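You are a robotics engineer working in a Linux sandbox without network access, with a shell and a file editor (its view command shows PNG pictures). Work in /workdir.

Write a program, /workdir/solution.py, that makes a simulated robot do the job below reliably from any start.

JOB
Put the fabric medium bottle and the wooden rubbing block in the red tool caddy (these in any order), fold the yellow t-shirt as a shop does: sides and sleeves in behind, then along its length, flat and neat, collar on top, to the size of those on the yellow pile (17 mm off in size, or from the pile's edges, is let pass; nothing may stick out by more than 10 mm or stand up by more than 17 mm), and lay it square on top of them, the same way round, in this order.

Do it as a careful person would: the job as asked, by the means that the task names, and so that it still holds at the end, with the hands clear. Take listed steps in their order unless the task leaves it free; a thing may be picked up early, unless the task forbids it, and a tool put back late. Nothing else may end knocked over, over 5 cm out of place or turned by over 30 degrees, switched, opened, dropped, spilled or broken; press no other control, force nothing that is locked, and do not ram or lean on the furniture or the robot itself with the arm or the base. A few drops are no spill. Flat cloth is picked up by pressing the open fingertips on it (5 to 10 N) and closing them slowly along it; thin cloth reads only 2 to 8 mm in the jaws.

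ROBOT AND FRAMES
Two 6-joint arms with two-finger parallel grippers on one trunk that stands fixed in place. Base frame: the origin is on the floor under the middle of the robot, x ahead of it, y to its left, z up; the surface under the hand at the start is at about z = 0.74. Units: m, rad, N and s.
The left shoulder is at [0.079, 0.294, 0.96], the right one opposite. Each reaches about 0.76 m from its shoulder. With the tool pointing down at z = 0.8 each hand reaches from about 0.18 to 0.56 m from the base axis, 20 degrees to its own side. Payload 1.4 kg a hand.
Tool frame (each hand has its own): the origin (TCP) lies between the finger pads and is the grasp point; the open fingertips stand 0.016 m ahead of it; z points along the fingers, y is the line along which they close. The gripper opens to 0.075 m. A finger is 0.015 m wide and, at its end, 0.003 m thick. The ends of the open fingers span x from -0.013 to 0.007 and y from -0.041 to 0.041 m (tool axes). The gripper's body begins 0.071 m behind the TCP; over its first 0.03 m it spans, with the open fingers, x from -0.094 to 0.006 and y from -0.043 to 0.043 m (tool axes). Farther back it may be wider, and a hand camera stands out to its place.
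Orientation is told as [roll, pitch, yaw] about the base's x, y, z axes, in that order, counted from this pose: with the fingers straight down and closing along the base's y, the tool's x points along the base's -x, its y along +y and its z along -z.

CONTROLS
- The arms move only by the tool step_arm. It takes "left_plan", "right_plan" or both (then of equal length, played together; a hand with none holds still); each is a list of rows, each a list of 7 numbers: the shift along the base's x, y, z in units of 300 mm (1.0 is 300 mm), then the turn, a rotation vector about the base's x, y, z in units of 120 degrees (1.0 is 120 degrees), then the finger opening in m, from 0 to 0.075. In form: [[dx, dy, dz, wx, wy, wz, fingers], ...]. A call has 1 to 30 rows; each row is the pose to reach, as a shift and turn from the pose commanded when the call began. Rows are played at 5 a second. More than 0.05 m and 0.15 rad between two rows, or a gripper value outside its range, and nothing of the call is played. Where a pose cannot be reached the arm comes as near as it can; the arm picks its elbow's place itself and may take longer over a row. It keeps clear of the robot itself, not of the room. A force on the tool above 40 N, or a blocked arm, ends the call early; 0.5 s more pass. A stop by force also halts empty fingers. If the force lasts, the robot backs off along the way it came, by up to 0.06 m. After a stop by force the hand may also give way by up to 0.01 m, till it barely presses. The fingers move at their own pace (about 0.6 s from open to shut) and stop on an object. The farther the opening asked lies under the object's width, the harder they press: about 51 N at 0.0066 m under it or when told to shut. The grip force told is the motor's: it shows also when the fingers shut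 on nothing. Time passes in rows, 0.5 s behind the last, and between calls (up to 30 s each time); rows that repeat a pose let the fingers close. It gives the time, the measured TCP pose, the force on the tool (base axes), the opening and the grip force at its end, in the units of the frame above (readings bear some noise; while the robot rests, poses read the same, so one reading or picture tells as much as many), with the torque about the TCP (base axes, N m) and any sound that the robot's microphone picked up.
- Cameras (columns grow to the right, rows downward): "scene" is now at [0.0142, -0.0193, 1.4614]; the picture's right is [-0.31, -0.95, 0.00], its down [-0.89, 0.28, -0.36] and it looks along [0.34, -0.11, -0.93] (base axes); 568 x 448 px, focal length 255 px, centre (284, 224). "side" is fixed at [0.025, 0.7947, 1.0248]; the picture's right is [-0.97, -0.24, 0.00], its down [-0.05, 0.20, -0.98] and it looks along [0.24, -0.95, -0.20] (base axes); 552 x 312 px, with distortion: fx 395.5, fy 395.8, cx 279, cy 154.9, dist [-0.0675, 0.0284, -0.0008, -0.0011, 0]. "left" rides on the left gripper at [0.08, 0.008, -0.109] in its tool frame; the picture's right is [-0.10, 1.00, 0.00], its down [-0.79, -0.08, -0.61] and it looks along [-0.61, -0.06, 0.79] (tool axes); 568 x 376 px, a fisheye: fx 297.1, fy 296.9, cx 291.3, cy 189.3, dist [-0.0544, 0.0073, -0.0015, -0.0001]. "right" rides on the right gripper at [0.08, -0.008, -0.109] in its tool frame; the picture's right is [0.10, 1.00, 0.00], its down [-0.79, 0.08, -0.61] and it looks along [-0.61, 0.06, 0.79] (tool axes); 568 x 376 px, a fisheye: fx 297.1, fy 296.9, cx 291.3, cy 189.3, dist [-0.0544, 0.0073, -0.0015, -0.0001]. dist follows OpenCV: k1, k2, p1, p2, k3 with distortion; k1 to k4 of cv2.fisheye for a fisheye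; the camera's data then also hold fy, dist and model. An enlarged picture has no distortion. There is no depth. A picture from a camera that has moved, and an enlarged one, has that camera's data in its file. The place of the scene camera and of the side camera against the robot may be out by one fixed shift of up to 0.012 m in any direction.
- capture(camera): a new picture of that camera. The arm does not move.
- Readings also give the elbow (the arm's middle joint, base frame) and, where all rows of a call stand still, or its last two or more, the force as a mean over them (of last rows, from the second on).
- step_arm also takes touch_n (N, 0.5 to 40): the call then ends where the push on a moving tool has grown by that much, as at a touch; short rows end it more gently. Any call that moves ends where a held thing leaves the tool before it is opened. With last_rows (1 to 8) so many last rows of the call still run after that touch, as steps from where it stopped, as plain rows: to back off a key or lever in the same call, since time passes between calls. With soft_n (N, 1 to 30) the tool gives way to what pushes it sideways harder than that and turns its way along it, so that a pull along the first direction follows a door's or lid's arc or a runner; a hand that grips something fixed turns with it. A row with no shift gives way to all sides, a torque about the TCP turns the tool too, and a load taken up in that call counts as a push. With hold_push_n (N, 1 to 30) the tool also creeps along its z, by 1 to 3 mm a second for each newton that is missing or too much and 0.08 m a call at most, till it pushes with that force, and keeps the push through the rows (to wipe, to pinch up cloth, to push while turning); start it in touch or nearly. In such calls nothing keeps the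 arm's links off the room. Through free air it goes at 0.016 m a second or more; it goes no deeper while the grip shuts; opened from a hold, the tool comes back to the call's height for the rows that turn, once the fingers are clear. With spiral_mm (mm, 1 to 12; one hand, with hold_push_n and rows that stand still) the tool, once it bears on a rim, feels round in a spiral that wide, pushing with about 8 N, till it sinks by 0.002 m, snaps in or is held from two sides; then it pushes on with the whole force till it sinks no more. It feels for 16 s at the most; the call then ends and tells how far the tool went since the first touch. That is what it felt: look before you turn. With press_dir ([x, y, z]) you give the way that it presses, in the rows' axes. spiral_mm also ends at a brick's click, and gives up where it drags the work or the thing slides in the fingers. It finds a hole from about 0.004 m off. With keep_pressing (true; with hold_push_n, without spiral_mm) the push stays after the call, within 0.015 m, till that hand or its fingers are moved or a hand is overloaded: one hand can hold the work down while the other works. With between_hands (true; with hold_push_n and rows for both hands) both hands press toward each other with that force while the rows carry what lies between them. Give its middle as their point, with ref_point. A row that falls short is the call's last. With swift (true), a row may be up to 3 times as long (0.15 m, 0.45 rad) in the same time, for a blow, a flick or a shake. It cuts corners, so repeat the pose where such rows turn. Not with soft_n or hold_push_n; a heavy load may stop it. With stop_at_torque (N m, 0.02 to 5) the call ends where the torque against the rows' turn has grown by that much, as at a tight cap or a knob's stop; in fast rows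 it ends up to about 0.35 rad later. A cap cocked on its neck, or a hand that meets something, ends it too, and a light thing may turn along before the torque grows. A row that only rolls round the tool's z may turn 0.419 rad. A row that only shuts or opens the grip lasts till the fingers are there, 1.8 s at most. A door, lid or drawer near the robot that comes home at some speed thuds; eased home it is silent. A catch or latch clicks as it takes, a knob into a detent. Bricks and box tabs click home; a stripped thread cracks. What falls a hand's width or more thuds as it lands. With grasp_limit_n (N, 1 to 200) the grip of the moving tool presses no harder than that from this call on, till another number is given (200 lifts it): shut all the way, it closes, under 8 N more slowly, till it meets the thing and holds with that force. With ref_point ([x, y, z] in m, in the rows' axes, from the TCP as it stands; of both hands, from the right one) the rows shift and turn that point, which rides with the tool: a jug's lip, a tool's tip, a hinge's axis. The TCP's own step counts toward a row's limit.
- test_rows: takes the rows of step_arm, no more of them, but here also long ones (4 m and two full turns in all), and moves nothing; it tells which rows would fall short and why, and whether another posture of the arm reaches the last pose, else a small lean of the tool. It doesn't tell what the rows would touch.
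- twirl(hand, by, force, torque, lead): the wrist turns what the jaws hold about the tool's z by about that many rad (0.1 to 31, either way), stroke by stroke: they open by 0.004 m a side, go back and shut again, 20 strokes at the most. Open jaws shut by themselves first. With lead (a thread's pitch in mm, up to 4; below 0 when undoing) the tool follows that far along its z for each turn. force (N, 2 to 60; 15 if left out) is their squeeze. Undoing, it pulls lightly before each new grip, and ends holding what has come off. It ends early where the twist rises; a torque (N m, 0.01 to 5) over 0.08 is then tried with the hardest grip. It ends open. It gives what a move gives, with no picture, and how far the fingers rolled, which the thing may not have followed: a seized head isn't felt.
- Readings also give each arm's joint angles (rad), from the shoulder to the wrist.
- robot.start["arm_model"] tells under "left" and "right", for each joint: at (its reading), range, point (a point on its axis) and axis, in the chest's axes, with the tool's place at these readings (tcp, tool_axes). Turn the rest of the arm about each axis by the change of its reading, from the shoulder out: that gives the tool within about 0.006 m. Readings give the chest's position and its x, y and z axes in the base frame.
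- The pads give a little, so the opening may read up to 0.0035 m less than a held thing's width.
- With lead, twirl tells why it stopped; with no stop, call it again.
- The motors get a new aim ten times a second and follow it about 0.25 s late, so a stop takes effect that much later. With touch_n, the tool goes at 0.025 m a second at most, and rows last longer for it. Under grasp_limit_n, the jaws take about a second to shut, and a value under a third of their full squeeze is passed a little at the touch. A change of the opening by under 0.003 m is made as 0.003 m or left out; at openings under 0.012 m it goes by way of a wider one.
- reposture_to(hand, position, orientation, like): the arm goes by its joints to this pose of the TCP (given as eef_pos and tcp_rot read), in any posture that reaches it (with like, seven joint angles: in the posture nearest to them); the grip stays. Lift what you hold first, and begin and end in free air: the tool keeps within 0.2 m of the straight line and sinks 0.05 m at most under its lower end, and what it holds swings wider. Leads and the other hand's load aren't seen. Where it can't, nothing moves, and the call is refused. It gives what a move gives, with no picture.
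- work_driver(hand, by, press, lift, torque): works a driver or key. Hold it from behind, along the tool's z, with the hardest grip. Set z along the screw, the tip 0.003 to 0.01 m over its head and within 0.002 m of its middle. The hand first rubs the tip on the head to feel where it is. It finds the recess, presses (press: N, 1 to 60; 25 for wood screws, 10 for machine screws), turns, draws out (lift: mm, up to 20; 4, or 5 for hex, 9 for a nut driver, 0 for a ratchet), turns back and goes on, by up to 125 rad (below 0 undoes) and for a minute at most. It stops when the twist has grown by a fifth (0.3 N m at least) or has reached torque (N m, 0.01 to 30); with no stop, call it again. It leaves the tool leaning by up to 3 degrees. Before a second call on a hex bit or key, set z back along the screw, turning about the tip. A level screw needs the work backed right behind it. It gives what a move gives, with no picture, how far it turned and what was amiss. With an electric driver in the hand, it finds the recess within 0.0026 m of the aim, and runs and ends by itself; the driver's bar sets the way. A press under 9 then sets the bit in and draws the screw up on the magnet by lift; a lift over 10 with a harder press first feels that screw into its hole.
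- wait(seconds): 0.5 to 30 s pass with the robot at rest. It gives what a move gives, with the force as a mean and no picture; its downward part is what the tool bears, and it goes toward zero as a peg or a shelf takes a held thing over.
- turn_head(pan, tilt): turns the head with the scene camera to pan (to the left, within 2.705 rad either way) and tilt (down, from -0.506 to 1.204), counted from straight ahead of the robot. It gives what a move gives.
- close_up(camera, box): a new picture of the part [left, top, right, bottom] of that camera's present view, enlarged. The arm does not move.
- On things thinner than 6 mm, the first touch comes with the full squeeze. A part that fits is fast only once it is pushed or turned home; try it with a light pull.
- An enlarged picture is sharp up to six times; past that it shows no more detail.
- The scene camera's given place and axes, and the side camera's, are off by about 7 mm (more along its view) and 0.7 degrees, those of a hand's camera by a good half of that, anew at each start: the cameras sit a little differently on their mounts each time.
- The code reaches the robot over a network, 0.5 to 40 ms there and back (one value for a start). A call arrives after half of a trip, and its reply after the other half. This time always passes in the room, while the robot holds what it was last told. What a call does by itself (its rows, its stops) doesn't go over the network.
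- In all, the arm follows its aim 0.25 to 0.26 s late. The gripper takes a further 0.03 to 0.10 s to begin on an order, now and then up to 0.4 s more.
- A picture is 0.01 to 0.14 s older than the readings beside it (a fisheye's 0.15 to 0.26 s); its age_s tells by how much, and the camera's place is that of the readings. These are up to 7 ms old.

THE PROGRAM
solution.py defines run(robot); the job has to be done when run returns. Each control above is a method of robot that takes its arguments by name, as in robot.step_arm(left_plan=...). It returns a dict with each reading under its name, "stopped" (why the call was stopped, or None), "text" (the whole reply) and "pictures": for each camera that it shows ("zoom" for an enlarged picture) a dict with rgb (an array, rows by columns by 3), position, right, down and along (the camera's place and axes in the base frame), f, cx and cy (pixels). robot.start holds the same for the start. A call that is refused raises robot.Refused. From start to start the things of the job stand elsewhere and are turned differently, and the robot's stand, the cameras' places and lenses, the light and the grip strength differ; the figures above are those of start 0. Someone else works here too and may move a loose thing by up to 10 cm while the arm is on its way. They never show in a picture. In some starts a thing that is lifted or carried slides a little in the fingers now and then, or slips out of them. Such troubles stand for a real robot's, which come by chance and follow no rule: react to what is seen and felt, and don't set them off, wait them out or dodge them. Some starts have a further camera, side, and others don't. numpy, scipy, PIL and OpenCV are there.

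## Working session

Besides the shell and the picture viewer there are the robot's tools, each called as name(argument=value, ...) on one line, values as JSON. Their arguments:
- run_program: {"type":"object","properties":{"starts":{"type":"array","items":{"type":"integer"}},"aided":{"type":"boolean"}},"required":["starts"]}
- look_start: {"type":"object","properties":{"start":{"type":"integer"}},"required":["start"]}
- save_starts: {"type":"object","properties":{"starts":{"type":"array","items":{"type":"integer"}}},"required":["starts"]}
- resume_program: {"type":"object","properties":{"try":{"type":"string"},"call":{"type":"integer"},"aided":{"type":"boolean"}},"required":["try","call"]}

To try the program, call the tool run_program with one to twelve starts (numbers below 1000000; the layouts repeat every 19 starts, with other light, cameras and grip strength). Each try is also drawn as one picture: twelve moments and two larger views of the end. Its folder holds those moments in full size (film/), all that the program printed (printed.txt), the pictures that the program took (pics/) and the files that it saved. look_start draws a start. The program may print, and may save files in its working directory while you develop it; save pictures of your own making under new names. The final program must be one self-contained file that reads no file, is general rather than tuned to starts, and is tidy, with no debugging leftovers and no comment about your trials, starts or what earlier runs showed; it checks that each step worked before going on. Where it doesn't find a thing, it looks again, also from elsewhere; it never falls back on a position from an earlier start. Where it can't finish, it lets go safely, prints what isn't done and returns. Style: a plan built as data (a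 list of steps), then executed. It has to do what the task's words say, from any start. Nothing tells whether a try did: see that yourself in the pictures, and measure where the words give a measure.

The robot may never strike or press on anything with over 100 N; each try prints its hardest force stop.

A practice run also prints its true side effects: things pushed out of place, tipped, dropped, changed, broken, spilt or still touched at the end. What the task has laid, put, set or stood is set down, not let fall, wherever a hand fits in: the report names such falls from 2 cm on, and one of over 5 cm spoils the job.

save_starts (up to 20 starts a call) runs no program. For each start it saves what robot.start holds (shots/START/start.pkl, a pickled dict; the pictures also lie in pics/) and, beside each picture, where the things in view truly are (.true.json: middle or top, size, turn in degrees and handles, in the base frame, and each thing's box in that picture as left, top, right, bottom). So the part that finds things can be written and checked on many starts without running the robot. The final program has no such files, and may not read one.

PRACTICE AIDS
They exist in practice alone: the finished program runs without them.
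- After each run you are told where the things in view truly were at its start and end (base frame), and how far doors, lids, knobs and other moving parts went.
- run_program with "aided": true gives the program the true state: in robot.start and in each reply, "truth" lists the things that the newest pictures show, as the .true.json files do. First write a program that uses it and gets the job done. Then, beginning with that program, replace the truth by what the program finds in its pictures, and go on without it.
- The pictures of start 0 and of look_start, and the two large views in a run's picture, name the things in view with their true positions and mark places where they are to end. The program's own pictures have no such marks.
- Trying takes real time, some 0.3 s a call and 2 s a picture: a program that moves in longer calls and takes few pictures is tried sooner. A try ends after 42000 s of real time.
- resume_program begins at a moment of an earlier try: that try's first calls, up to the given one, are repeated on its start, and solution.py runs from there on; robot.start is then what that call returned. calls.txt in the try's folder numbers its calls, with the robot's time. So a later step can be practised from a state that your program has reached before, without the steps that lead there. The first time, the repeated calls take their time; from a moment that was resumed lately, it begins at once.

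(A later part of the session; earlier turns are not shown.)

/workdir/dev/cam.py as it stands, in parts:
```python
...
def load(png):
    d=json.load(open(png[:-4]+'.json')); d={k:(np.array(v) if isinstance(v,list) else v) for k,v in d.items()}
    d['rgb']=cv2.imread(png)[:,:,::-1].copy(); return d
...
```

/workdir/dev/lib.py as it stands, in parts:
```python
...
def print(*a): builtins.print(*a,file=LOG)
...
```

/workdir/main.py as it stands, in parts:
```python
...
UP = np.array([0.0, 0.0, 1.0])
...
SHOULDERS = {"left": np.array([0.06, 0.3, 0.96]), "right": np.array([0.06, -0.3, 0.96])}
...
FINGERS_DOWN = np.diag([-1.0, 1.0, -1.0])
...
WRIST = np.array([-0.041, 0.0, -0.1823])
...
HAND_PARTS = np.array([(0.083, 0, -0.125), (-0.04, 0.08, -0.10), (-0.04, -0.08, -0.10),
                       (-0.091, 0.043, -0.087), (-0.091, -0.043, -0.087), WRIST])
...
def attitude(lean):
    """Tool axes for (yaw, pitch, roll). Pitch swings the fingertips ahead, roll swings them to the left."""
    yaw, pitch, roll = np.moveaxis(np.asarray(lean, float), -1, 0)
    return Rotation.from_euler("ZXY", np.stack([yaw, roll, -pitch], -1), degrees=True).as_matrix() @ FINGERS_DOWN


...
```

```bash
cd /workdir && cat > dev/an14.py <<'E'
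import pickle,re,collections,glob,sys
sys.path.insert(0,'/workdir')
from main import *
np.set_printoptions(precision=3,suppress=True,linewidth=190)
def links(hand,tip,lean):
    axes=attitude(lean)
    upper, fore = 0.264, np.hypot(0.245, 0.06)
    W=tip+axes@WRIST; wrist=W-SHOULDERS[hand]
    az=np.arctan2(wrist[:,1],wrist[:,0]); d=np.stack([np.cos(az),np.sin(az),0*az],1)
    turned = Rotation.from_euler("z", -az[:, None]).as_matrix() @ axes @ FINGERS_DOWN
    pitch = np.arctan2(turned[:, 0, 2], turned[:, 2, 2])
    out = np.hypot(wrist[:, 0], wrist[:, 1]) - 0.02 + 0.074 * np.sin(pitch)
    up = wrist[:, 2] + 0.074 * np.cos(pitch)
    stretch=np.hypot(out,up)
    bend = np.arccos(np.clip((stretch ** 2 - upper ** 2 - fore ** 2) / (2 * upper * fore), -1, 1))
    sh = np.arctan2(out, up) - np.arctan2(fore * np.sin(bend), upper + fore * np.cos(bend))
    S=SHOULDERS[hand]+.02*d
    E=S+upper*(np.sin(sh)[:,None]*d+np.cos(sh)[:,None]*UP)
    J4=S+out[:,None]*d+up[:,None]*UP
    fa=sh+bend+np.arctan2(.06,.245)
    K=J4-.245*(np.sin(fa)[:,None]*d+np.cos(fa)[:,None]*UP)
    return dict(S=S,E=E,K=K,J4=J4,W=W,B=tip+axes@np.array([-.041,0,-.09]),T=tip,C=tip+axes@HAND_PARTS[0])
def segd(a,b,c,d,n=14):
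    t=np.linspace(0,1,n)[None,:,None]
    P=a[:,None]+t*(b-a)[:,None]; Q=c[:,None]+t*(d-c)[:,None]
    return np.linalg.norm(P[:,:,None]-Q[:,None],axis=3).min((1,2))
if __name__=='__main__':
    D=[d for f in glob.glob('runs/015_*/probe.pkl') for d in pickle.load(open(f,'rb'))]
    X=[];Y=[]
    for d in D:
        r=np.array(d['rows']); m=re.findall(r'\(row (\d+): ([^;]*);',d['text'])
        if not m: X.append(r[-1]);Y.append('ok'); continue
        k,why=min((int(k),w) for k,w in m)
        X.append(r[k-1]);Y.append(why); X.append(r[k-2]);Y.append('pre')
    X=np.array(X);Y=np.array(Y); print(collections.Counter(Y))
    L=links('left',X[:,0,:3],X[:,0,3:]);R=links('right',X[:,1,:3],X[:,1,3:])
    segs=[('S','E'),('K','J4'),('J4','W'),('W','B'),('B','T'),('C','C')]
    hit=np.array(['other arm' in y for y in Y]); free=(Y=='ok')|(Y=='pre')
    M={(a,b):segd(L[a[0]],L[a[1]],R[b[0]],R[b[1]]) for a in segs for b in segs}
    lim={k:v[free].min() for k,v in M.items()}
    print('min free distance'); 
    for a in segs: print(a,np.array([lim[a,b] for b in segs]))
    for i in np.nonzero(hit)[0]:
        o=sorted(M,key=lambda k:M[k][i])[:3]
        print(X[i,0],X[i,1,3:].round(),[(''.join(k[0]),''.join(k[1]),round(M[k][i],3)) for k in o])
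    for i in np.nonzero(np.array(['body' in y for y in Y]))[0][:12]: print('body',X[i,0],L['W'][i],L['C'][i])
E
python3 dev/an14.py | sed 's/np.float64//g' | cut -c1-200
```

```text
Counter({np.str_('ok'): 1463, np.str_('pre'): 97, np.str_('the arm would meet the other arm'): 62, np.str_("the arm would meet the robot's body"): 35})
min free distance
('S', 'E') [0.312 0.24  0.243 0.28  0.303 0.381]
('K', 'J4') [0.079 0.059 0.085 0.103 0.166 0.165]
('J4', 'W') [0.079 0.059 0.064 0.06  0.094 0.128]
('W', 'B') [0.112 0.085 0.064 0.034 0.034 0.124]
('B', 'T') [0.108 0.141 0.112 0.034 0.034 0.14 ]
('C', 'C') [0.091 0.157 0.194 0.161 0.161 0.249]
[ 0.27  -0.139  0.871  3.737  7.395 -1.183] [-3. 45.  3.] [('KJ4', 'KJ4', (0.124)), ('J4W', 'KJ4', (0.124)), ('KJ4', 'SE', (0.129))]
[  0.225   0.017   0.782 -62.948  23.53   15.027] [91. 20. -6.] [('WB', 'WB', (0.077)), ('WB', 'BT', (0.077)), ('BT', 'WB', (0.077))]
[  0.402   0.041   0.817 -70.897  16.256   1.132] [ 39.  13. -16.] [('WB', 'WB', (0.118)), ('BT', 'WB', (0.118)), ('WB', 'BT', (0.12))]
[  0.231   0.025   0.953 -80.031  21.224   6.071] [79.  2.  0.] [('BT', 'WB', (0.089)), ('BT', 'BT', (0.089)), ('WB', 'WB', (0.089))]
[  0.28   -0.19    0.932   7.089  18.993 -26.744] [-1. 52. 14.] [('CC', 'SE', (0.12)), ('WB', 'SE', (0.161)), ('J4W', 'SE', (0.161))]
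[  0.247  -0.112   0.782   1.366 -19.83  -17.709] [-3. 57.  0.] [('KJ4', 'KJ4', (0.133)), ('J4W', 'KJ4', (0.133)), ('J4W', 'J4W', (0.137))]
[  0.257  -0.113   0.896 -78.68   17.811   1.691] [ 62.  10. -20.] [('WB', 'WB', (0.108)), ('BT', 'WB', (0.108)), ('WB', 'BT', (0.109))]
[  0.282  -0.079   0.798   0.376 -25.787 -11.142] [-3. 53. 23.] [('KJ4', 'KJ4', (0.123)), ('J4W', 'KJ4', (0.123)), ('J4W', 'J4W', (0.131))]
[  0.239  -0.159   0.806  -7.134 -12.177 -11.03 ] [-0. 54. 12.] [('KJ4', 'KJ4', (0.129)), ('J4W', 'KJ4', (0.129)), ('WB', 'KJ4', (0.14))]
[  0.233  -0.25    0.812   1.512  -6.527 -22.359] [-13.  62.  -3.] [('CC', 'SE', (0.125)), ('J4W', 'KJ4', (0.137)), ('WB', 'KJ4', (0.137))]
[  0.317  -0.012   0.863 -92.808   2.248   6.713] [ 77.  19. -16.] [('WB', 'WB', (0.114)), ('WB', 'BT', (0.114)), ('BT', 'WB', (0.114))]
[  0.246  -0.189   0.928  -7.492 -18.904 -38.977] [ 6. 59.  6.] [('J4W', 'KJ4', (0.134)), ('J4W', 'J4W', (0.134)), ('WB', 'KJ4', (0.134))]
[  0.281  -0.142   0.955  -1.373   4.366 -15.264] [11. 40. 29.] [('WB', 'SE', (0.163)), ('BT', 'SE', (0.166)), ('CC', 'SE', (0.172))]
[  0.249   0.056   1.003 -75.199   7.608   7.893] [92. 18.  6.] [('WB', 'WB', (0.084)), ('WB', 'BT', (0.084)), ('BT', 'WB', (0.084))]
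[  0.291  -0.206   0.99  -67.685  34.01    6.471] [ 76.   3. -12.] [('BT', 'WB', (0.079)), ('BT', 'BT', (0.079)), ('WB', 'WB', (0.08))]
[  0.239  -0.124   0.89  -12.756  -8.125 -10.041] [ 5. 56. -5.] [('J4W', 'KJ4', (0.131)), ('KJ4', 'KJ4', (0.132)), ('WB', 'KJ4', (0.137))]
[  0.247   0.007   0.897 -59.295  12.521 -12.395] [ 61.   7. -14.] [('WB', 'WB', (0.124)), ('BT', 'WB', (0.124)), ('WB', 'BT', (0.124))]
[  0.37   -0.048   0.908 -47.676  10.486  15.256] [ 55.  12. -16.] [('WB', 'J4W', (0.129)), ('WB', 'WB', (0.129)), ('J4W', 'J4W', (0.13))]
[  0.257  -0.1     1.003 -12.017  11.183 -13.083] [12. 44. -2.] [('WB', 'KJ4', (0.156)), ('WB', 'SE', (0.157)), ('J4W', 'KJ4', (0.158))]
[ 0.252 -0.183  0.843 -2.87  15.126 -7.131] [-10.  27.  -8.] [('J4W', 'SE', (0.126)), ('WB', 'SE', (0.128)), ('KJ4', 'SE', (0.134))]
[  0.289   0.01    0.954 -72.542   0.823  -6.357] [52. 14. 12.] [('WB', 'BT', (0.097)), ('BT', 'BT', (0.097)), ('WB', 'WB', (0.098))]
[  0.289  -0.203   0.953 -16.229  19.48  -16.364] [ 2. 64. 19.] [('WB', 'KJ4', (0.145)), ('J4W', 'KJ4', (0.146)), ('CC', 'SE', (0.153))]
[  0.237  -0.209   0.777  -9.018  -9.824 -21.537] [-13.  53.   9.] [('KJ4', 'KJ4', (0.13)), ('J4W', 'KJ4', (0.13)), ('WB', 'KJ4', (0.139))]
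[  0.277  -0.156   0.892  -9.152 -19.116 -40.753] [10. 61.  6.] [('WB', 'KJ4', (0.143)), ('WB', 'J4W', (0.143)), ('J4W', 'KJ4', (0.144))]
[ 0.276 -0.071  0.97  -3.122 18.219 -3.584] [17. 60. -1.] [('J4W', 'KJ4', (0.143)), ('WB', 'KJ4', (0.143)), ('KJ4', 'KJ4', (0.158))]
[ 0.302 -0.158  0.781  2.387 -0.939 -4.757] [12. 32.  6.] [('KJ4', 'SE', (0.124)), ('J4W', 'SE', (0.124)), ('KJ4', 'KJ4', (0.131))]
[  0.253  -0.096   0.81   -9.323 -17.163 -12.496] [-9. 56.  2.] [('KJ4', 'KJ4', (0.133)), ('J4W', 'KJ4', (0.133)), ('J4W', 'J4W', (0.141))]
[  0.247  -0.167   0.879  -3.812   9.161 -10.825] [-5. 41. -7.] [('J4W', 'SE', (0.117)), ('KJ4', 'SE', (0.118)), ('KJ4', 'KJ4', (0.126))]
[  0.26   -0.054   0.768  -1.897 -18.036 -17.359] [17. 57.  2.] [('J4W', 'KJ4', (0.137)), ('KJ4', 'KJ4', (0.137)), ('J4W', 'J4W', (0.141))]
[  0.245  -0.098   0.9   -17.223   5.077 -15.199] [ 4. 33.  0.] [('J4W', 'KJ4', (0.157)), ('KJ4', 'KJ4', (0.158)), ('J4W', 'SE', (0.16))]
[  0.243  -0.251   0.834   8.428  14.927 -17.786] [ 6. 28. 11.] [('CC', 'SE', (0.084)), ('J4W', 'SE', (0.121)), ('WB', 'SE', (0.121))]
[  0.272  -0.089   0.941 -11.099  -7.046 -17.056] [ 0. 51.  3.] [('J4W', 'KJ4', (0.123)), ('KJ4', 'KJ4', (0.126)), ('WB', 'KJ4', (0.129))]
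[  0.214  -0.21    0.929 -17.091  12.612 -14.94 ] [ 8. 47. -2.] [('KJ4', 'KJ4', (0.123)), ('J4W', 'KJ4', (0.123)), ('J4W', 'SE', (0.128))]
[  0.258  -0.011   0.823 -16.33  -14.472  -6.861] [ 5. 58. 19.] [('KJ4', 'KJ4', (0.129)), ('J4W', 'KJ4', (0.129)), ('WB', 'KJ4', (0.139))]
[  0.273  -0.127   0.974   1.19  -19.103 -28.931] [ 5. 58. -3.] [('J4W', 'KJ4', (0.14)), ('WB', 'KJ4', (0.141)), ('J4W', 'J4W', (0.142))]
[  0.269  -0.055   0.798 -16.335 -22.759 -13.353] [-1. 50. -4.] [('KJ4', 'KJ4', (0.098)), ('J4W', 'KJ4', (0.098)), ('KJ4', 'J4W', (0.108))]
[  0.288  -0.033   0.866 -77.758  35.395   6.965] [ 76.   7. -12.] [('BT', 'WB', (0.095)), ('BT', 'BT', (0.095)), ('WB', 'WB', (0.096))]
[  0.287  -0.08    0.867 -12.981   8.991  -2.152] [-6. 59. 12.] [('J4W', 'KJ4', (0.124)), ('KJ4', 'KJ4', (0.125)), ('WB', 'KJ4', (0.132))]
[  0.388   0.011   0.827 -82.445  13.092  -6.337] [42. 14. -3.] [('WB', 'WB', (0.104)), ('WB', 'BT', (0.104)), ('BT', 'WB', (0.104))]
[  0.241  -0.037   0.949   1.951 -19.763 -16.425] [-7. 57. -5.] [('J4W', 'KJ4', (0.139)), ('J4W', 'J4W', (0.14)), ('KJ4', 'KJ4', (0.141))]
[  0.297  -0.148   0.83    8.549 -14.044 -25.609] [-2. 54. -8.] [('J4W', 'KJ4', (0.133)), ('KJ4', 'KJ4', (0.135)), ('WB', 'KJ4', (0.137))]
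[  0.245  -0.131   0.895 -75.001  11.453 -23.785] [73.  7. 21.] [('WB', 'WB', (0.081)), ('WB', 'BT', (0.081)), ('BT', 'WB', (0.081))]
[  0.271  -0.023   0.812  -4.333 -25.893 -24.339] [ 2. 56. 16.] [('J4W', 'KJ4', (0.128)), ('KJ4', 'KJ4', (0.128)), ('J4W', 'J4W', (0.128))]
[  0.255  -0.124   0.876 -15.157   3.223  -6.708] [10. 44.  0.] [('KJ4', 'KJ4', (0.113)), ('J4W', 'KJ4', (0.113)), ('KJ4', 'SE', (0.13))]
[  0.242  -0.034   0.767   8.703 -27.839  -6.482] [11. 57. 27.] [('KJ4', 'KJ4', (0.129)), ('J4W', 'KJ4', (0.129)), ('J4W', 'J4W', (0.138))]
[  0.274  -0.013   0.844  -9.953 -28.221 -13.412] [-14.  48.   2.] [('KJ4', 'KJ4', (0.084)), ('J4W', 'KJ4', (0.084)), ('KJ4', 'J4W', (0.092))]
[  0.338  -0.196   0.782 -91.59   25.718  11.495] [ 69.   3. -23.] [('WB', 'WB', (0.092)), ('BT', 'WB', (0.092)), ('BT', 'BT', (0.092))]
[  0.246   0.016   0.835 -60.645  15.714  -0.429] [102.   2.  17.] [('WB', 'WB', (0.084)), ('WB', 'BT', (0.084)), ('BT', 'WB', (0.084))]
[  0.21   -0.16    0.95   -3.236 -14.209 -23.137] [21. 30. -6.] [('KJ4', 'KJ4', (0.116)), ('J4W', 'KJ4', (0.116)), ('WB', 'SE', (0.131))]
[  0.378   0.021   0.826 -78.027  23.26   16.517] [ 44.  12. -18.] [('WB', 'WB', (0.103)), ('BT', 'WB', (0.103)), ('BT', 'BT', (0.106))]
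[  0.269  -0.197   0.951  -4.024  14.405 -17.877] [-12.  30.  14.] [('CC', 'SE', (0.144)), ('WB', 'SE', (0.145)), ('BT', 'SE', (0.146))]
[  0.446   0.022   0.875 -78.269   2.72    3.392] [79. 25. -8.] [('WB', 'WB', (0.087)), ('WB', 'BT', (0.087)), ('BT', 'WB', (0.087))]
[  0.352   0.051   0.976 -89.619   4.906   5.14 ] [54. 23. -8.] [('WB', 'WB', (0.117)), ('WB', 'BT', (0.117)), ('BT', 'WB', (0.117))]
[  0.259  -0.085   0.814 -18.974 -18.156 -44.039] [ 1. 60. 16.] [('J4W', 'J4W', (0.138)), ('J4W', 'KJ4', (0.138)), ('KJ4', 'KJ4', (0.139))]
[  0.279   0.011   0.802 -68.253  14.959  20.988] [ 71.   5. -12.] [('WB', 'WB', (0.106)), ('BT', 'WB', (0.106)), ('WB', 'BT', (0.107))]
[   0.443   -0.064    0.785 -105.323   25.096   23.013] [ 56.  10. -20.] [('BT', 'WB', (0.09)), ('BT', 'BT', (0.09)), ('WB', 'WB', (0.09))]
[  0.254  -0.15    0.934   3.649   4.877 -10.484] [13. 34. -2.] [('CC', 'SE', (0.147)), ('J4W', 'SE', (0.158)), ('WB', 'SE', (0.159))]
[  0.27   -0.025   0.926 -10.31  -11.446 -17.386] [ 2. 56. -5.] [('J4W', 'KJ4', (0.137)), ('WB', 'KJ4', (0.141)), ('KJ4', 'KJ4', (0.141))]
[   0.247   -0.063    0.943 -107.328    8.938   -1.63 ] [74. 17.  6.] [('WB', 'WB', (0.091)), ('WB', 'BT', (0.091)), ('BT', 'WB', (0.091))]
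[  0.336   0.067   0.902 -57.087  12.628  10.274] [ 45.  27. -19.] [('WB', 'WB', (0.119)), ('BT', 'WB', (0.119)), ('WB', 'BT', (0.119))]
[  0.256  -0.125   0.824  -4.848 -18.528 -11.425] [ 1. 57.  5.] [('KJ4', 'KJ4', (0.125)), ('J4W', 'KJ4', (0.125)), ('J4W', 'J4W', (0.132))]
[ 0.26  -0.059  0.866 -4.647 -3.092 -1.62 ] [10. 40.  8.] [('KJ4', 'KJ4', (0.111)), ('J4W', 'KJ4', (0.111)), ('J4W', 'SE', (0.141))]
body [  0.231  -0.152   0.824  -4.017  17.405 -58.153] [0.227 0.007 0.922] [ 0.121 -0.063  0.874]
body [  0.267  -0.237   0.779   7.003   5.709 -39.54 ] [ 0.275 -0.117  0.922] [ 0.163 -0.175  0.869]
body [  0.237  -0.035   0.779   0.869   7.953 -35.87 ] [0.251 0.074 0.93 ] [0.137 0.029 0.87 ]
body [  0.266  -0.201   0.796 -17.373  14.686 -54.878] [ 0.305 -0.053  0.904] [ 0.184 -0.09   0.854]
body [  0.251  -0.092   0.777   5.156  11.069 -30.502] [0.247 0.003 0.938] [ 0.141 -0.047  0.869]
body [  0.227  -0.059   0.785  -0.824   9.25  -38.989] [0.239 0.058 0.93 ] [0.126 0.011 0.871]
body [  0.263  -0.105   0.782 -14.65   10.26  -50.921] [0.308 0.034 0.9  ] [0.184 0.003 0.85 ]
body [  0.245  -0.238   0.78   -7.684   7.23  -36.632] [ 0.277 -0.13   0.929] [ 0.157 -0.158  0.871]
body [  0.24   -0.201   0.776  -1.754  16.775 -20.169] [ 0.228 -0.136  0.951] [ 0.125 -0.164  0.866]
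body [  0.278  -0.057   0.782 -12.2    14.547 -47.23 ] [0.301 0.078 0.909] [0.184 0.038 0.85 ]
body [  0.288  -0.217   0.775  -0.81   12.082 -35.462] [ 0.291 -0.109  0.927] [ 0.181 -0.155  0.86 ]
body [  0.23   -0.049   0.803  -3.42   16.827 -43.634] [0.224 0.08  0.938] [0.118 0.024 0.872]
```

```bash
cd /workdir; ls; ls src dev runs | head -120; wc -l src/*
```

```text
__pycache__
dev
main.py
pics
runs
shots
solution.py
src
start0
dev:
__pycache__
an1.py
an10.py
an11.py
an12.py
an13.py
an14.py
an2.py
an3.py
an4.py
an5.py
an6.py
an7.py
an8.py
an9.py
build.sh
cam.py
dry.py
grid.py
harness.py
kin.py
kin0.py
kv.py
lg.sh
lib.py
m_a.png
m_b.png
mock.py
mont.py
see.py
sheet.py
t.png
zo.py

runs:
002_start1
003_start0
004_start0
005_start0
005_start1
005_start2
005_start3
005_start4
005_start5
005_start6
005_start7
005_start8
005_start9
006_start0
006_start2
006_start21
006_start23
006_start4
006_start42
007_start0
007_start10
007_start2
007_start21
007_start23
007_start4
008_start10
009_start10
010_start10
011_start1
011_start10
011_start20
011_start25
011_start3
011_start6
012_start0
012_start1
012_start2
012_start3
013_start0
013_start10
013_start18
013_start2
013_start4
013_start7
014_start10
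014_start17
014_start18
014_start2
014_start4
014_start7
015_start10
015_start105
015_start29
015_start48
015_start67
015_start86

src:
a_head.py
b_view.py
c_find.py
d_arms.py
e_job.py
f_fold.py
g_run.py
   88 src/a_head.py
  145 src/b_view.py
   91 src/c_find.py
  193 src/d_arms.py
  238 src/e_job.py
  297 src/f_fold.py
   24 src/g_run.py
 1076 total
```

```bash
cd /workdir; cat src/a_head.py src/b_view.py
```

```text
"""Put the bottle and the block in the caddy, fold the t-shirt and lay it on the pile.

The shirt lies face up, so each fold is made by pinching its line at both ends, lifting it until
the part to be hidden hangs free, and laying the line down over that part. The last fold needs
both hands over the pile, so the pile is drawn in for it and slid back to its place afterwards.

Points are in the base frame, in metres; angles are in degrees.
"""
import copy
import itertools
from dataclasses import dataclass, replace

import cv2
import numpy as np
from scipy import ndimage
from scipy.spatial import cKDTree
from scipy.spatial.transform import Rotation

HANDS = ("left", "right")
UP = np.array([0.0, 0.0, 1.0])
CORNERS = np.array([(0.5, 0.5), (0.5, -0.5), (-0.5, -0.5), (-0.5, 0.5)])

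TABLE_Z = 0.74
CLOTH_Z = 0.743
PILE_Z = 0.78
TABLE_AREA = (0.15, 0.90, -0.85, 0.45)


class Trouble(Exception):
    """A step did not work and cannot be put right."""


# ---------------------------------------------------------------- geometry

def unit(angle):
    return np.array([np.cos(np.radians(angle)), np.sin(np.radians(angle))])


def heading(vector):
    return float(np.degrees(np.arctan2(vector[1], vector[0])))


def raised(points, z):
    """Plane points at height z."""
    points = np.asarray(points, float)[..., :2]
    return np.concatenate([points, np.full(points.shape[:-1] + (1,), z)], -1)


def box_round(points, margin):
    """(least x, greatest x, least y, greatest y) round some points."""
    points = np.atleast_2d(points)[:, :2]
    low, high = points.min(0) - margin, points.max(0) + margin
    return low[0], high[0], low[1], high[1]


def trace(corners, step=0.002):
    """Closely spaced points along a closed polygon."""
    sides = zip(corners, np.roll(corners, -1, 0))
    return np.vstack([np.linspace(a, b, 1 + int(np.linalg.norm(b - a) / step), endpoint=False) for a, b in sides])


@dataclass(frozen=True)
class Frame:
    """A place on the table with a direction: u runs along it, v to the left of it."""
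    origin: np.ndarray
    angle: float

    @property
    def axes(self):
        return np.array([unit(self.angle), unit(self.angle + 90)])

    def at(self, uv):
        return self.origin + np.asarray(uv, float) @ self.axes

    def local(self, points):
        return (np.asarray(points, float)[..., :2] - self.origin) @ self.axes.T

    def shifted(self, uv):
        return Frame(self.at(uv), self.angle)


def rectangle(points):
    """The least rectangle round some points: its frame (u along the longer side), length and width."""
    centre, size, angle = cv2.minAreaRect((points * 1000).astype(np.float32))
    if size[0] < size[1]:
        size, angle = size[::-1], angle + 90
    return Frame(np.array(centre) / 1000, (angle + 90) % 180 - 90), size[0] / 1000, size[1] / 1000


# ---------------------------------------------------------------- pictures

# Each colour is a test on log(red / green) and log(green / blue), balanced on the green table top.
TABLE_COLOUR = (-0.28, 0.28)
COLOURS = {
    "table": lambda red, yellow: (red < -0.11) & (yellow > 0.08) & (yellow < 0.55),
    "cool": lambda red, yellow: (red < -0.08) & (yellow < 0.55),
    "cloth": lambda red, yellow: (red > -0.1) & (yellow > 0.54) & (yellow - red > 0.42),
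    "orange": lambda red, yellow: (red > 0.3) & (yellow > 0.45),
    "print": lambda red, yellow: (red < 0.12) & (yellow < 0.28),
    "caddy": lambda red, yellow: (red > 0.55) & (yellow > -0.05) & (yellow < 0.55),
    "cap": lambda red, yellow: (red > 0.22) & (yellow < -0.04),
    "wood": lambda red, yellow: (red > 0.04) & (red < 0.55) & (yellow > 0.24) & (yellow < 0.66) & (abs(yellow - red - 0.26) < 0.26),
}


class View:
    """A picture with its camera."""

    def __init__(self, picture):
        self.position = np.array(picture["position"], float)
        self.axes = np.array([picture[name] for name in ("right", "down", "along")], float)
        self.focal = np.array([picture["f"], picture.get("fy", picture["f"])], float)
        self.centre = np.array([picture["cx"], picture["cy"]], float)
        self.fisheye = picture["dist"] if picture.get("model") == "fisheye" else None
        logs = np.log(cv2.GaussianBlur(np.asarray(picture["rgb"], np.float32), (0, 0), 0.9) + 4)
        self.light = logs.mean(2)
        self.redness = logs[..., 0] - logs[..., 1]
        self.yellowness = logs[..., 1] - logs[..., 2]
        table = self.colour("table")
        if table.mean() > 0.02:
            self.redness += TABLE_COLOUR[0] - np.median(self.redness[table])
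            self.yellowness += TABLE_COLOUR[1] - np.median(self.yellowness[table])
        overexposed = logs[..., 0] > np.log(252)
        self.redness[overexposed] = np.maximum(self.redness[overexposed], 0.1)

    def moved(self, motion, about):
        """The same picture, its camera shifted by motion[:3] and turned about a point by motion[3:]."""
        turn = Rotation.from_rotvec(motion[3:]).as_matrix()
        view = copy.copy(self)
        view.position = about + turn @ (self.position - about) + motion[:3]
        view.axes = self.axes @ turn.T
        return view

    def _lens(self, angle):
        return angle * (1 + sum(k * angle ** (2 * i + 2) for i, k in enumerate(self.fisheye)))

    def project(self, points):
        seen = (np.asarray(points, float) - self.position) @ self.axes.T
        if self.fisheye is None:
            return self.centre + self.focal * seen[..., :2] / np.maximum(seen[..., 2:], 1e-4)
        radius = np.linalg.norm(seen[..., :2], axis=-1, keepdims=True) + 1e-12
        angle = np.minimum(np.arctan2(radius, seen[..., 2:]), 1.6)
        return self.centre + self.focal * seen[..., :2] / radius * self._lens(angle)

    def ground(self, pixels, z):
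        """Where the rays of some pixels meet the level z."""
        rays = (pixels - self.centre) / self.focal
        if self.fisheye is None:
            rays = raised(rays, 1.0)
        else:
            radius = np.linalg.norm(rays, axis=-1, keepdims=True) + 1e-12
            angles = np.linspace(0, 1.6, 400)
            angle = np.interp(radius, self._lens(angles), angles)
            rays = np.concatenate([rays / radius * np.sin(angle), np.cos(angle)], -1)
        rays = rays @ self.axes
        return self.position[:2] + rays[..., :2] * (z - self.position[2]) / np.minimum(rays[..., 2:], -1e-3)

    def colour(self, name):
        """The pixels of one of the COLOURS."""
        return COLOURS[name](self.redness, self.yellowness) & (self.light > np.log(24))

    def patches(self, mask, box, heights, least_area, cell=0.001):
        """Connected sets of plane points that show on the mask at all the heights, the largest first."""
        grid = np.stack(np.meshgrid(np.arange(box[0], box[1], cell), np.arange(box[2], box[3], cell),
                                    indexing="ij"), -1)
        mask = mask.astype(np.float32)
        hit = np.ones(grid.shape[:2], bool)
        for z in heights:
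            pixels = (self.project(raised(grid, z)) - 0.5).astype(np.float32)
            hit &= cv2.remap(mask, pixels[..., 0], pixels[..., 1], cv2.INTER_LINEAR) > 0.5
        hit = ndimage.binary_opening(ndimage.binary_fill_holes(hit), iterations=2)
        labels, _ = ndimage.label(hit)
        areas = np.bincount(labels.ravel())[1:] * cell ** 2
        return [grid[labels == k + 1] for k in np.argsort(-areas) if areas[k] >= least_area]

    def cloth_edges(self):
        """Sub-pixel points where the yellow cloth meets the green table or the blue print."""
        yellow = ndimage.binary_erosion(self.colour("cloth") & (self.light > np.log(45)), iterations=2)
        if not yellow.any():
            return np.zeros((0, 2))
        warmth = self.redness + self.yellowness
        level = warmth - np.median(warmth[yellow]) + 0.5
        cool = ndimage.binary_erosion(self.colour("cool"))
        near = ndimage.maximum_filter(yellow, 13) & ndimage.maximum_filter(cool, 13)
        here, found = level[:-1, :-1], []
        for step, there in (((1, 0), level[:-1, 1:]), ((0, 1), level[1:, :-1])):
            rows, columns = np.nonzero((here * there < 0) & near[:-1, :-1])
            part = here[rows, columns] / (here[rows, columns] - there[rows, columns])
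            found.append(np.stack([columns, rows], -1) + 0.5 + np.outer(part, step))
        return np.concatenate(found)


def register(view, outline, about, spread):
    """The motion of a camera that lays an outline (points in space) on the cloth edges that it shows.

    spread says how far the camera may be off, for each of the six parts of the motion. Also
    returns the number of edge pixels that then lie on the outline.
    """
    edges = view.cloth_edges()
    level = outline[:, 2].mean()
    gaps, _ = cKDTree(outline[:, :2]).query(view.ground(edges, level))
    edges = edges[gaps < 0.05][::2]
    motion = np.zeros(6)
    if len(edges) < 20:
        return motion, 0
    _, neighbours = cKDTree(outline).query(outline, 7)
    runs = outline[neighbours] - outline[neighbours].mean(1, keepdims=True)
    tangents = 0.001 * np.linalg.eigh(runs.transpose(0, 2, 1) @ runs)[1][..., -1]
    prior = 1 / np.square(spread)
    for slack in (20, 14, 10, 7, 5, 3.5, 2.5, 2, 2):
        now = view.moved(motion, about)
        pixels = now.project(outline)
        gaps, nearest = cKDTree(pixels).query(edges)
        points, pixels = outline[nearest], pixels[nearest]
        along = now.project(points + tangents[nearest]) - pixels
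        normals = along[:, ::-1] * [1, -1] / (np.linalg.norm(along, axis=1, keepdims=True) + 1e-9)
        misses = ((edges - pixels) * normals).sum(1)
        slopes = np.stack([((view.moved(motion + nudge, about).project(points) - pixels) * normals).sum(1) / 1e-4
                           for nudge in np.eye(6) * 1e-4], 1)
        noise = np.hypot(3.0, 0.008 * slopes[:, 2])
        weights = (noise * (1 + (np.maximum(abs(misses), gaps - 4) / slack) ** 2)) ** -2
        motion += np.linalg.solve(slopes.T @ (slopes * weights[:, None]) + np.diag(prior),
                                  slopes.T @ (weights * misses) - prior * motion)
    return motion, 2 * int(((abs(misses) < 2.5) & (gaps < 6)).sum())


def chart(view, box, z):
    """The cloth edges that a view shows inside a box, as points at height z."""
    points = view.ground(view.cloth_edges(), z)
    inside = (points > box[::2]).all(1) & (points < box[1::2]).all(1)
    _, firsts = np.unique(np.round(points[inside] / 0.0015), axis=0, return_index=True)
    return raised(points[inside][firsts], z)
```

```bash
cd /workdir; cat src/c_find.py
```

```text
# ---------------------------------------------------------------- finding things

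# The left half of the flat shirt: u from the hem to the collar, v from the middle line.
HALF_SHIRT = np.array([(0, 0.1665), (0.2605, 0.1665), (0.2463, 0.2037), (0.336, 0.26), (0.345, 0.255),
                       (0.398, 0.1645), (0.4263, 0.0943), (0.4364, 0.0683), (0.4496, 0.0544),
                       (0.438, 0.035), (0.434, 0)])
SHIRT_OUTLINE = trace(np.vstack([HALF_SHIRT * [1, -1], HALF_SHIRT[-2::-1]]))
SHIRT_MIDDLE = np.array([0.227, 0.0])
FOLDED_LENGTH, FOLDED_WIDTH = 0.227, 0.184
PRINT_ON_PILE = np.array([-0.057, 0.016])
CADDY_SIZE, CADDY_HEIGHT = np.array([0.19, 0.13]), 0.04


def cloth_patches(view, box, heights, least_area, cell=0.001):
    cloth = view.colour("cloth") | view.colour("orange")
    if not cloth.any():
        return []
    lit = view.light > np.percentile(view.light[cloth], 75) - 1.0
    return view.patches(ndimage.binary_closing(cloth & lit, iterations=2), box, heights, least_area, cell)


def guess_shirt(view):
    """A rough frame for the flat shirt: the origin in the middle of the hem, u toward the collar."""
    patches = cloth_patches(view, TABLE_AREA, [CLOTH_Z], 0.12, cell=0.003)
    if not patches:
        return None
    edges = cKDTree(chart(view, box_round(patches[0], 0.02), CLOTH_Z)[:, :2])
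    frames = [Frame(patches[0].mean(0), angle).shifted(-SHIRT_MIDDLE) for angle in range(-180, 180, 4)]
    return min(frames, key=lambda frame: np.minimum(edges.query(frame.at(SHIRT_OUTLINE[::4]))[0], 0.03).mean())


def fit_shirt(view, guess, outline=SHIRT_OUTLINE, tilt=1e-4):
    """The frame of the flat shirt, and the error in the camera's height and tilt that its shape shows."""
    spread = [0.03, 0.03, tilt, tilt, tilt, 0.1]
    motion, matched = register(view, raised(guess.at(outline), CLOTH_Z), view.position, spread)
    if matched < 200:
        return None
    turn, foot = -np.degrees(motion[5]), view.position[:2]
    frame = Frame(Frame(foot, turn).at(guess.origin - foot - motion[:2]), guess.angle + turn)
    return frame, motion * [0, 0, 1, 1, 1, 0]


def find_print(view, box, z):
    """The frame of the blue oval on a shirt's chest: u toward the collar, the oval's long axis along v."""
    cloths = cloth_patches(view, box, [z], 0.02)
    if not cloths:
        return None
    body, length, width = rectangle(cloths[0])
    for oval in view.patches(ndimage.binary_closing(view.colour("print"), iterations=2), box, [z], 0.004):
        spreads, axes = np.linalg.eigh(np.cov(oval.T))
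        if (abs(body.local(oval.mean(0))) < [length / 2, width / 2]).all() and 4 * np.sqrt(spreads[1]) < 0.15:
            return Frame(oval.mean(0), (heading(axes[:, 0]) + 90) % 180 - 90)
    return None


def find_pile(view, box):
    """The frame of the top shirt of the pile: the origin in its middle, u toward the collar."""
    oval = find_print(view, box, PILE_Z)
    return oval and oval.shifted(-PRINT_ON_PILE)


def find_caddy(view, box):
    for patch in view.patches(ndimage.binary_closing(view.colour("caddy"), iterations=3), box,
                              [TABLE_Z + 0.008, TABLE_Z + CADDY_HEIGHT - 0.002], 0.008, cell=0.002):
        frame, *size = rectangle(patch)
        if np.abs(size - CADDY_SIZE).max() < 0.028:
            return frame
    return None


def find_bottle(view, box):
    """The frame of the standing bottle, found by its cap, the brightest pink patch."""
    def brightness(patch):
        columns, rows = view.project(raised(patch, TABLE_Z + 0.1)).astype(int).T
        return view.light.take(np.ravel_multi_index((rows, columns), view.light.shape, mode="clip")).mean()

    caps = [patch for patch in view.patches(view.colour("cap"), box, [TABLE_Z + 0.094, TABLE_Z + 0.1], 0.00015)
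            if rectangle(patch)[1] < 0.04]
    return Frame(max(caps, key=brightness).mean(0), 0.0) if caps else None


def find_block(view, box):
    """The frame of the block, u along its length."""
    wood = ndimage.binary_closing(view.colour("wood") & ~view.colour("cloth"), iterations=2)
    for patch in view.patches(wood, box, [TABLE_Z + 0.024, TABLE_Z + 0.034], 0.0015):
        frame, length, width = rectangle(patch)
        if 0.05 < length < 0.09 and 0.028 < width < 0.058:
            return frame
    return None
```

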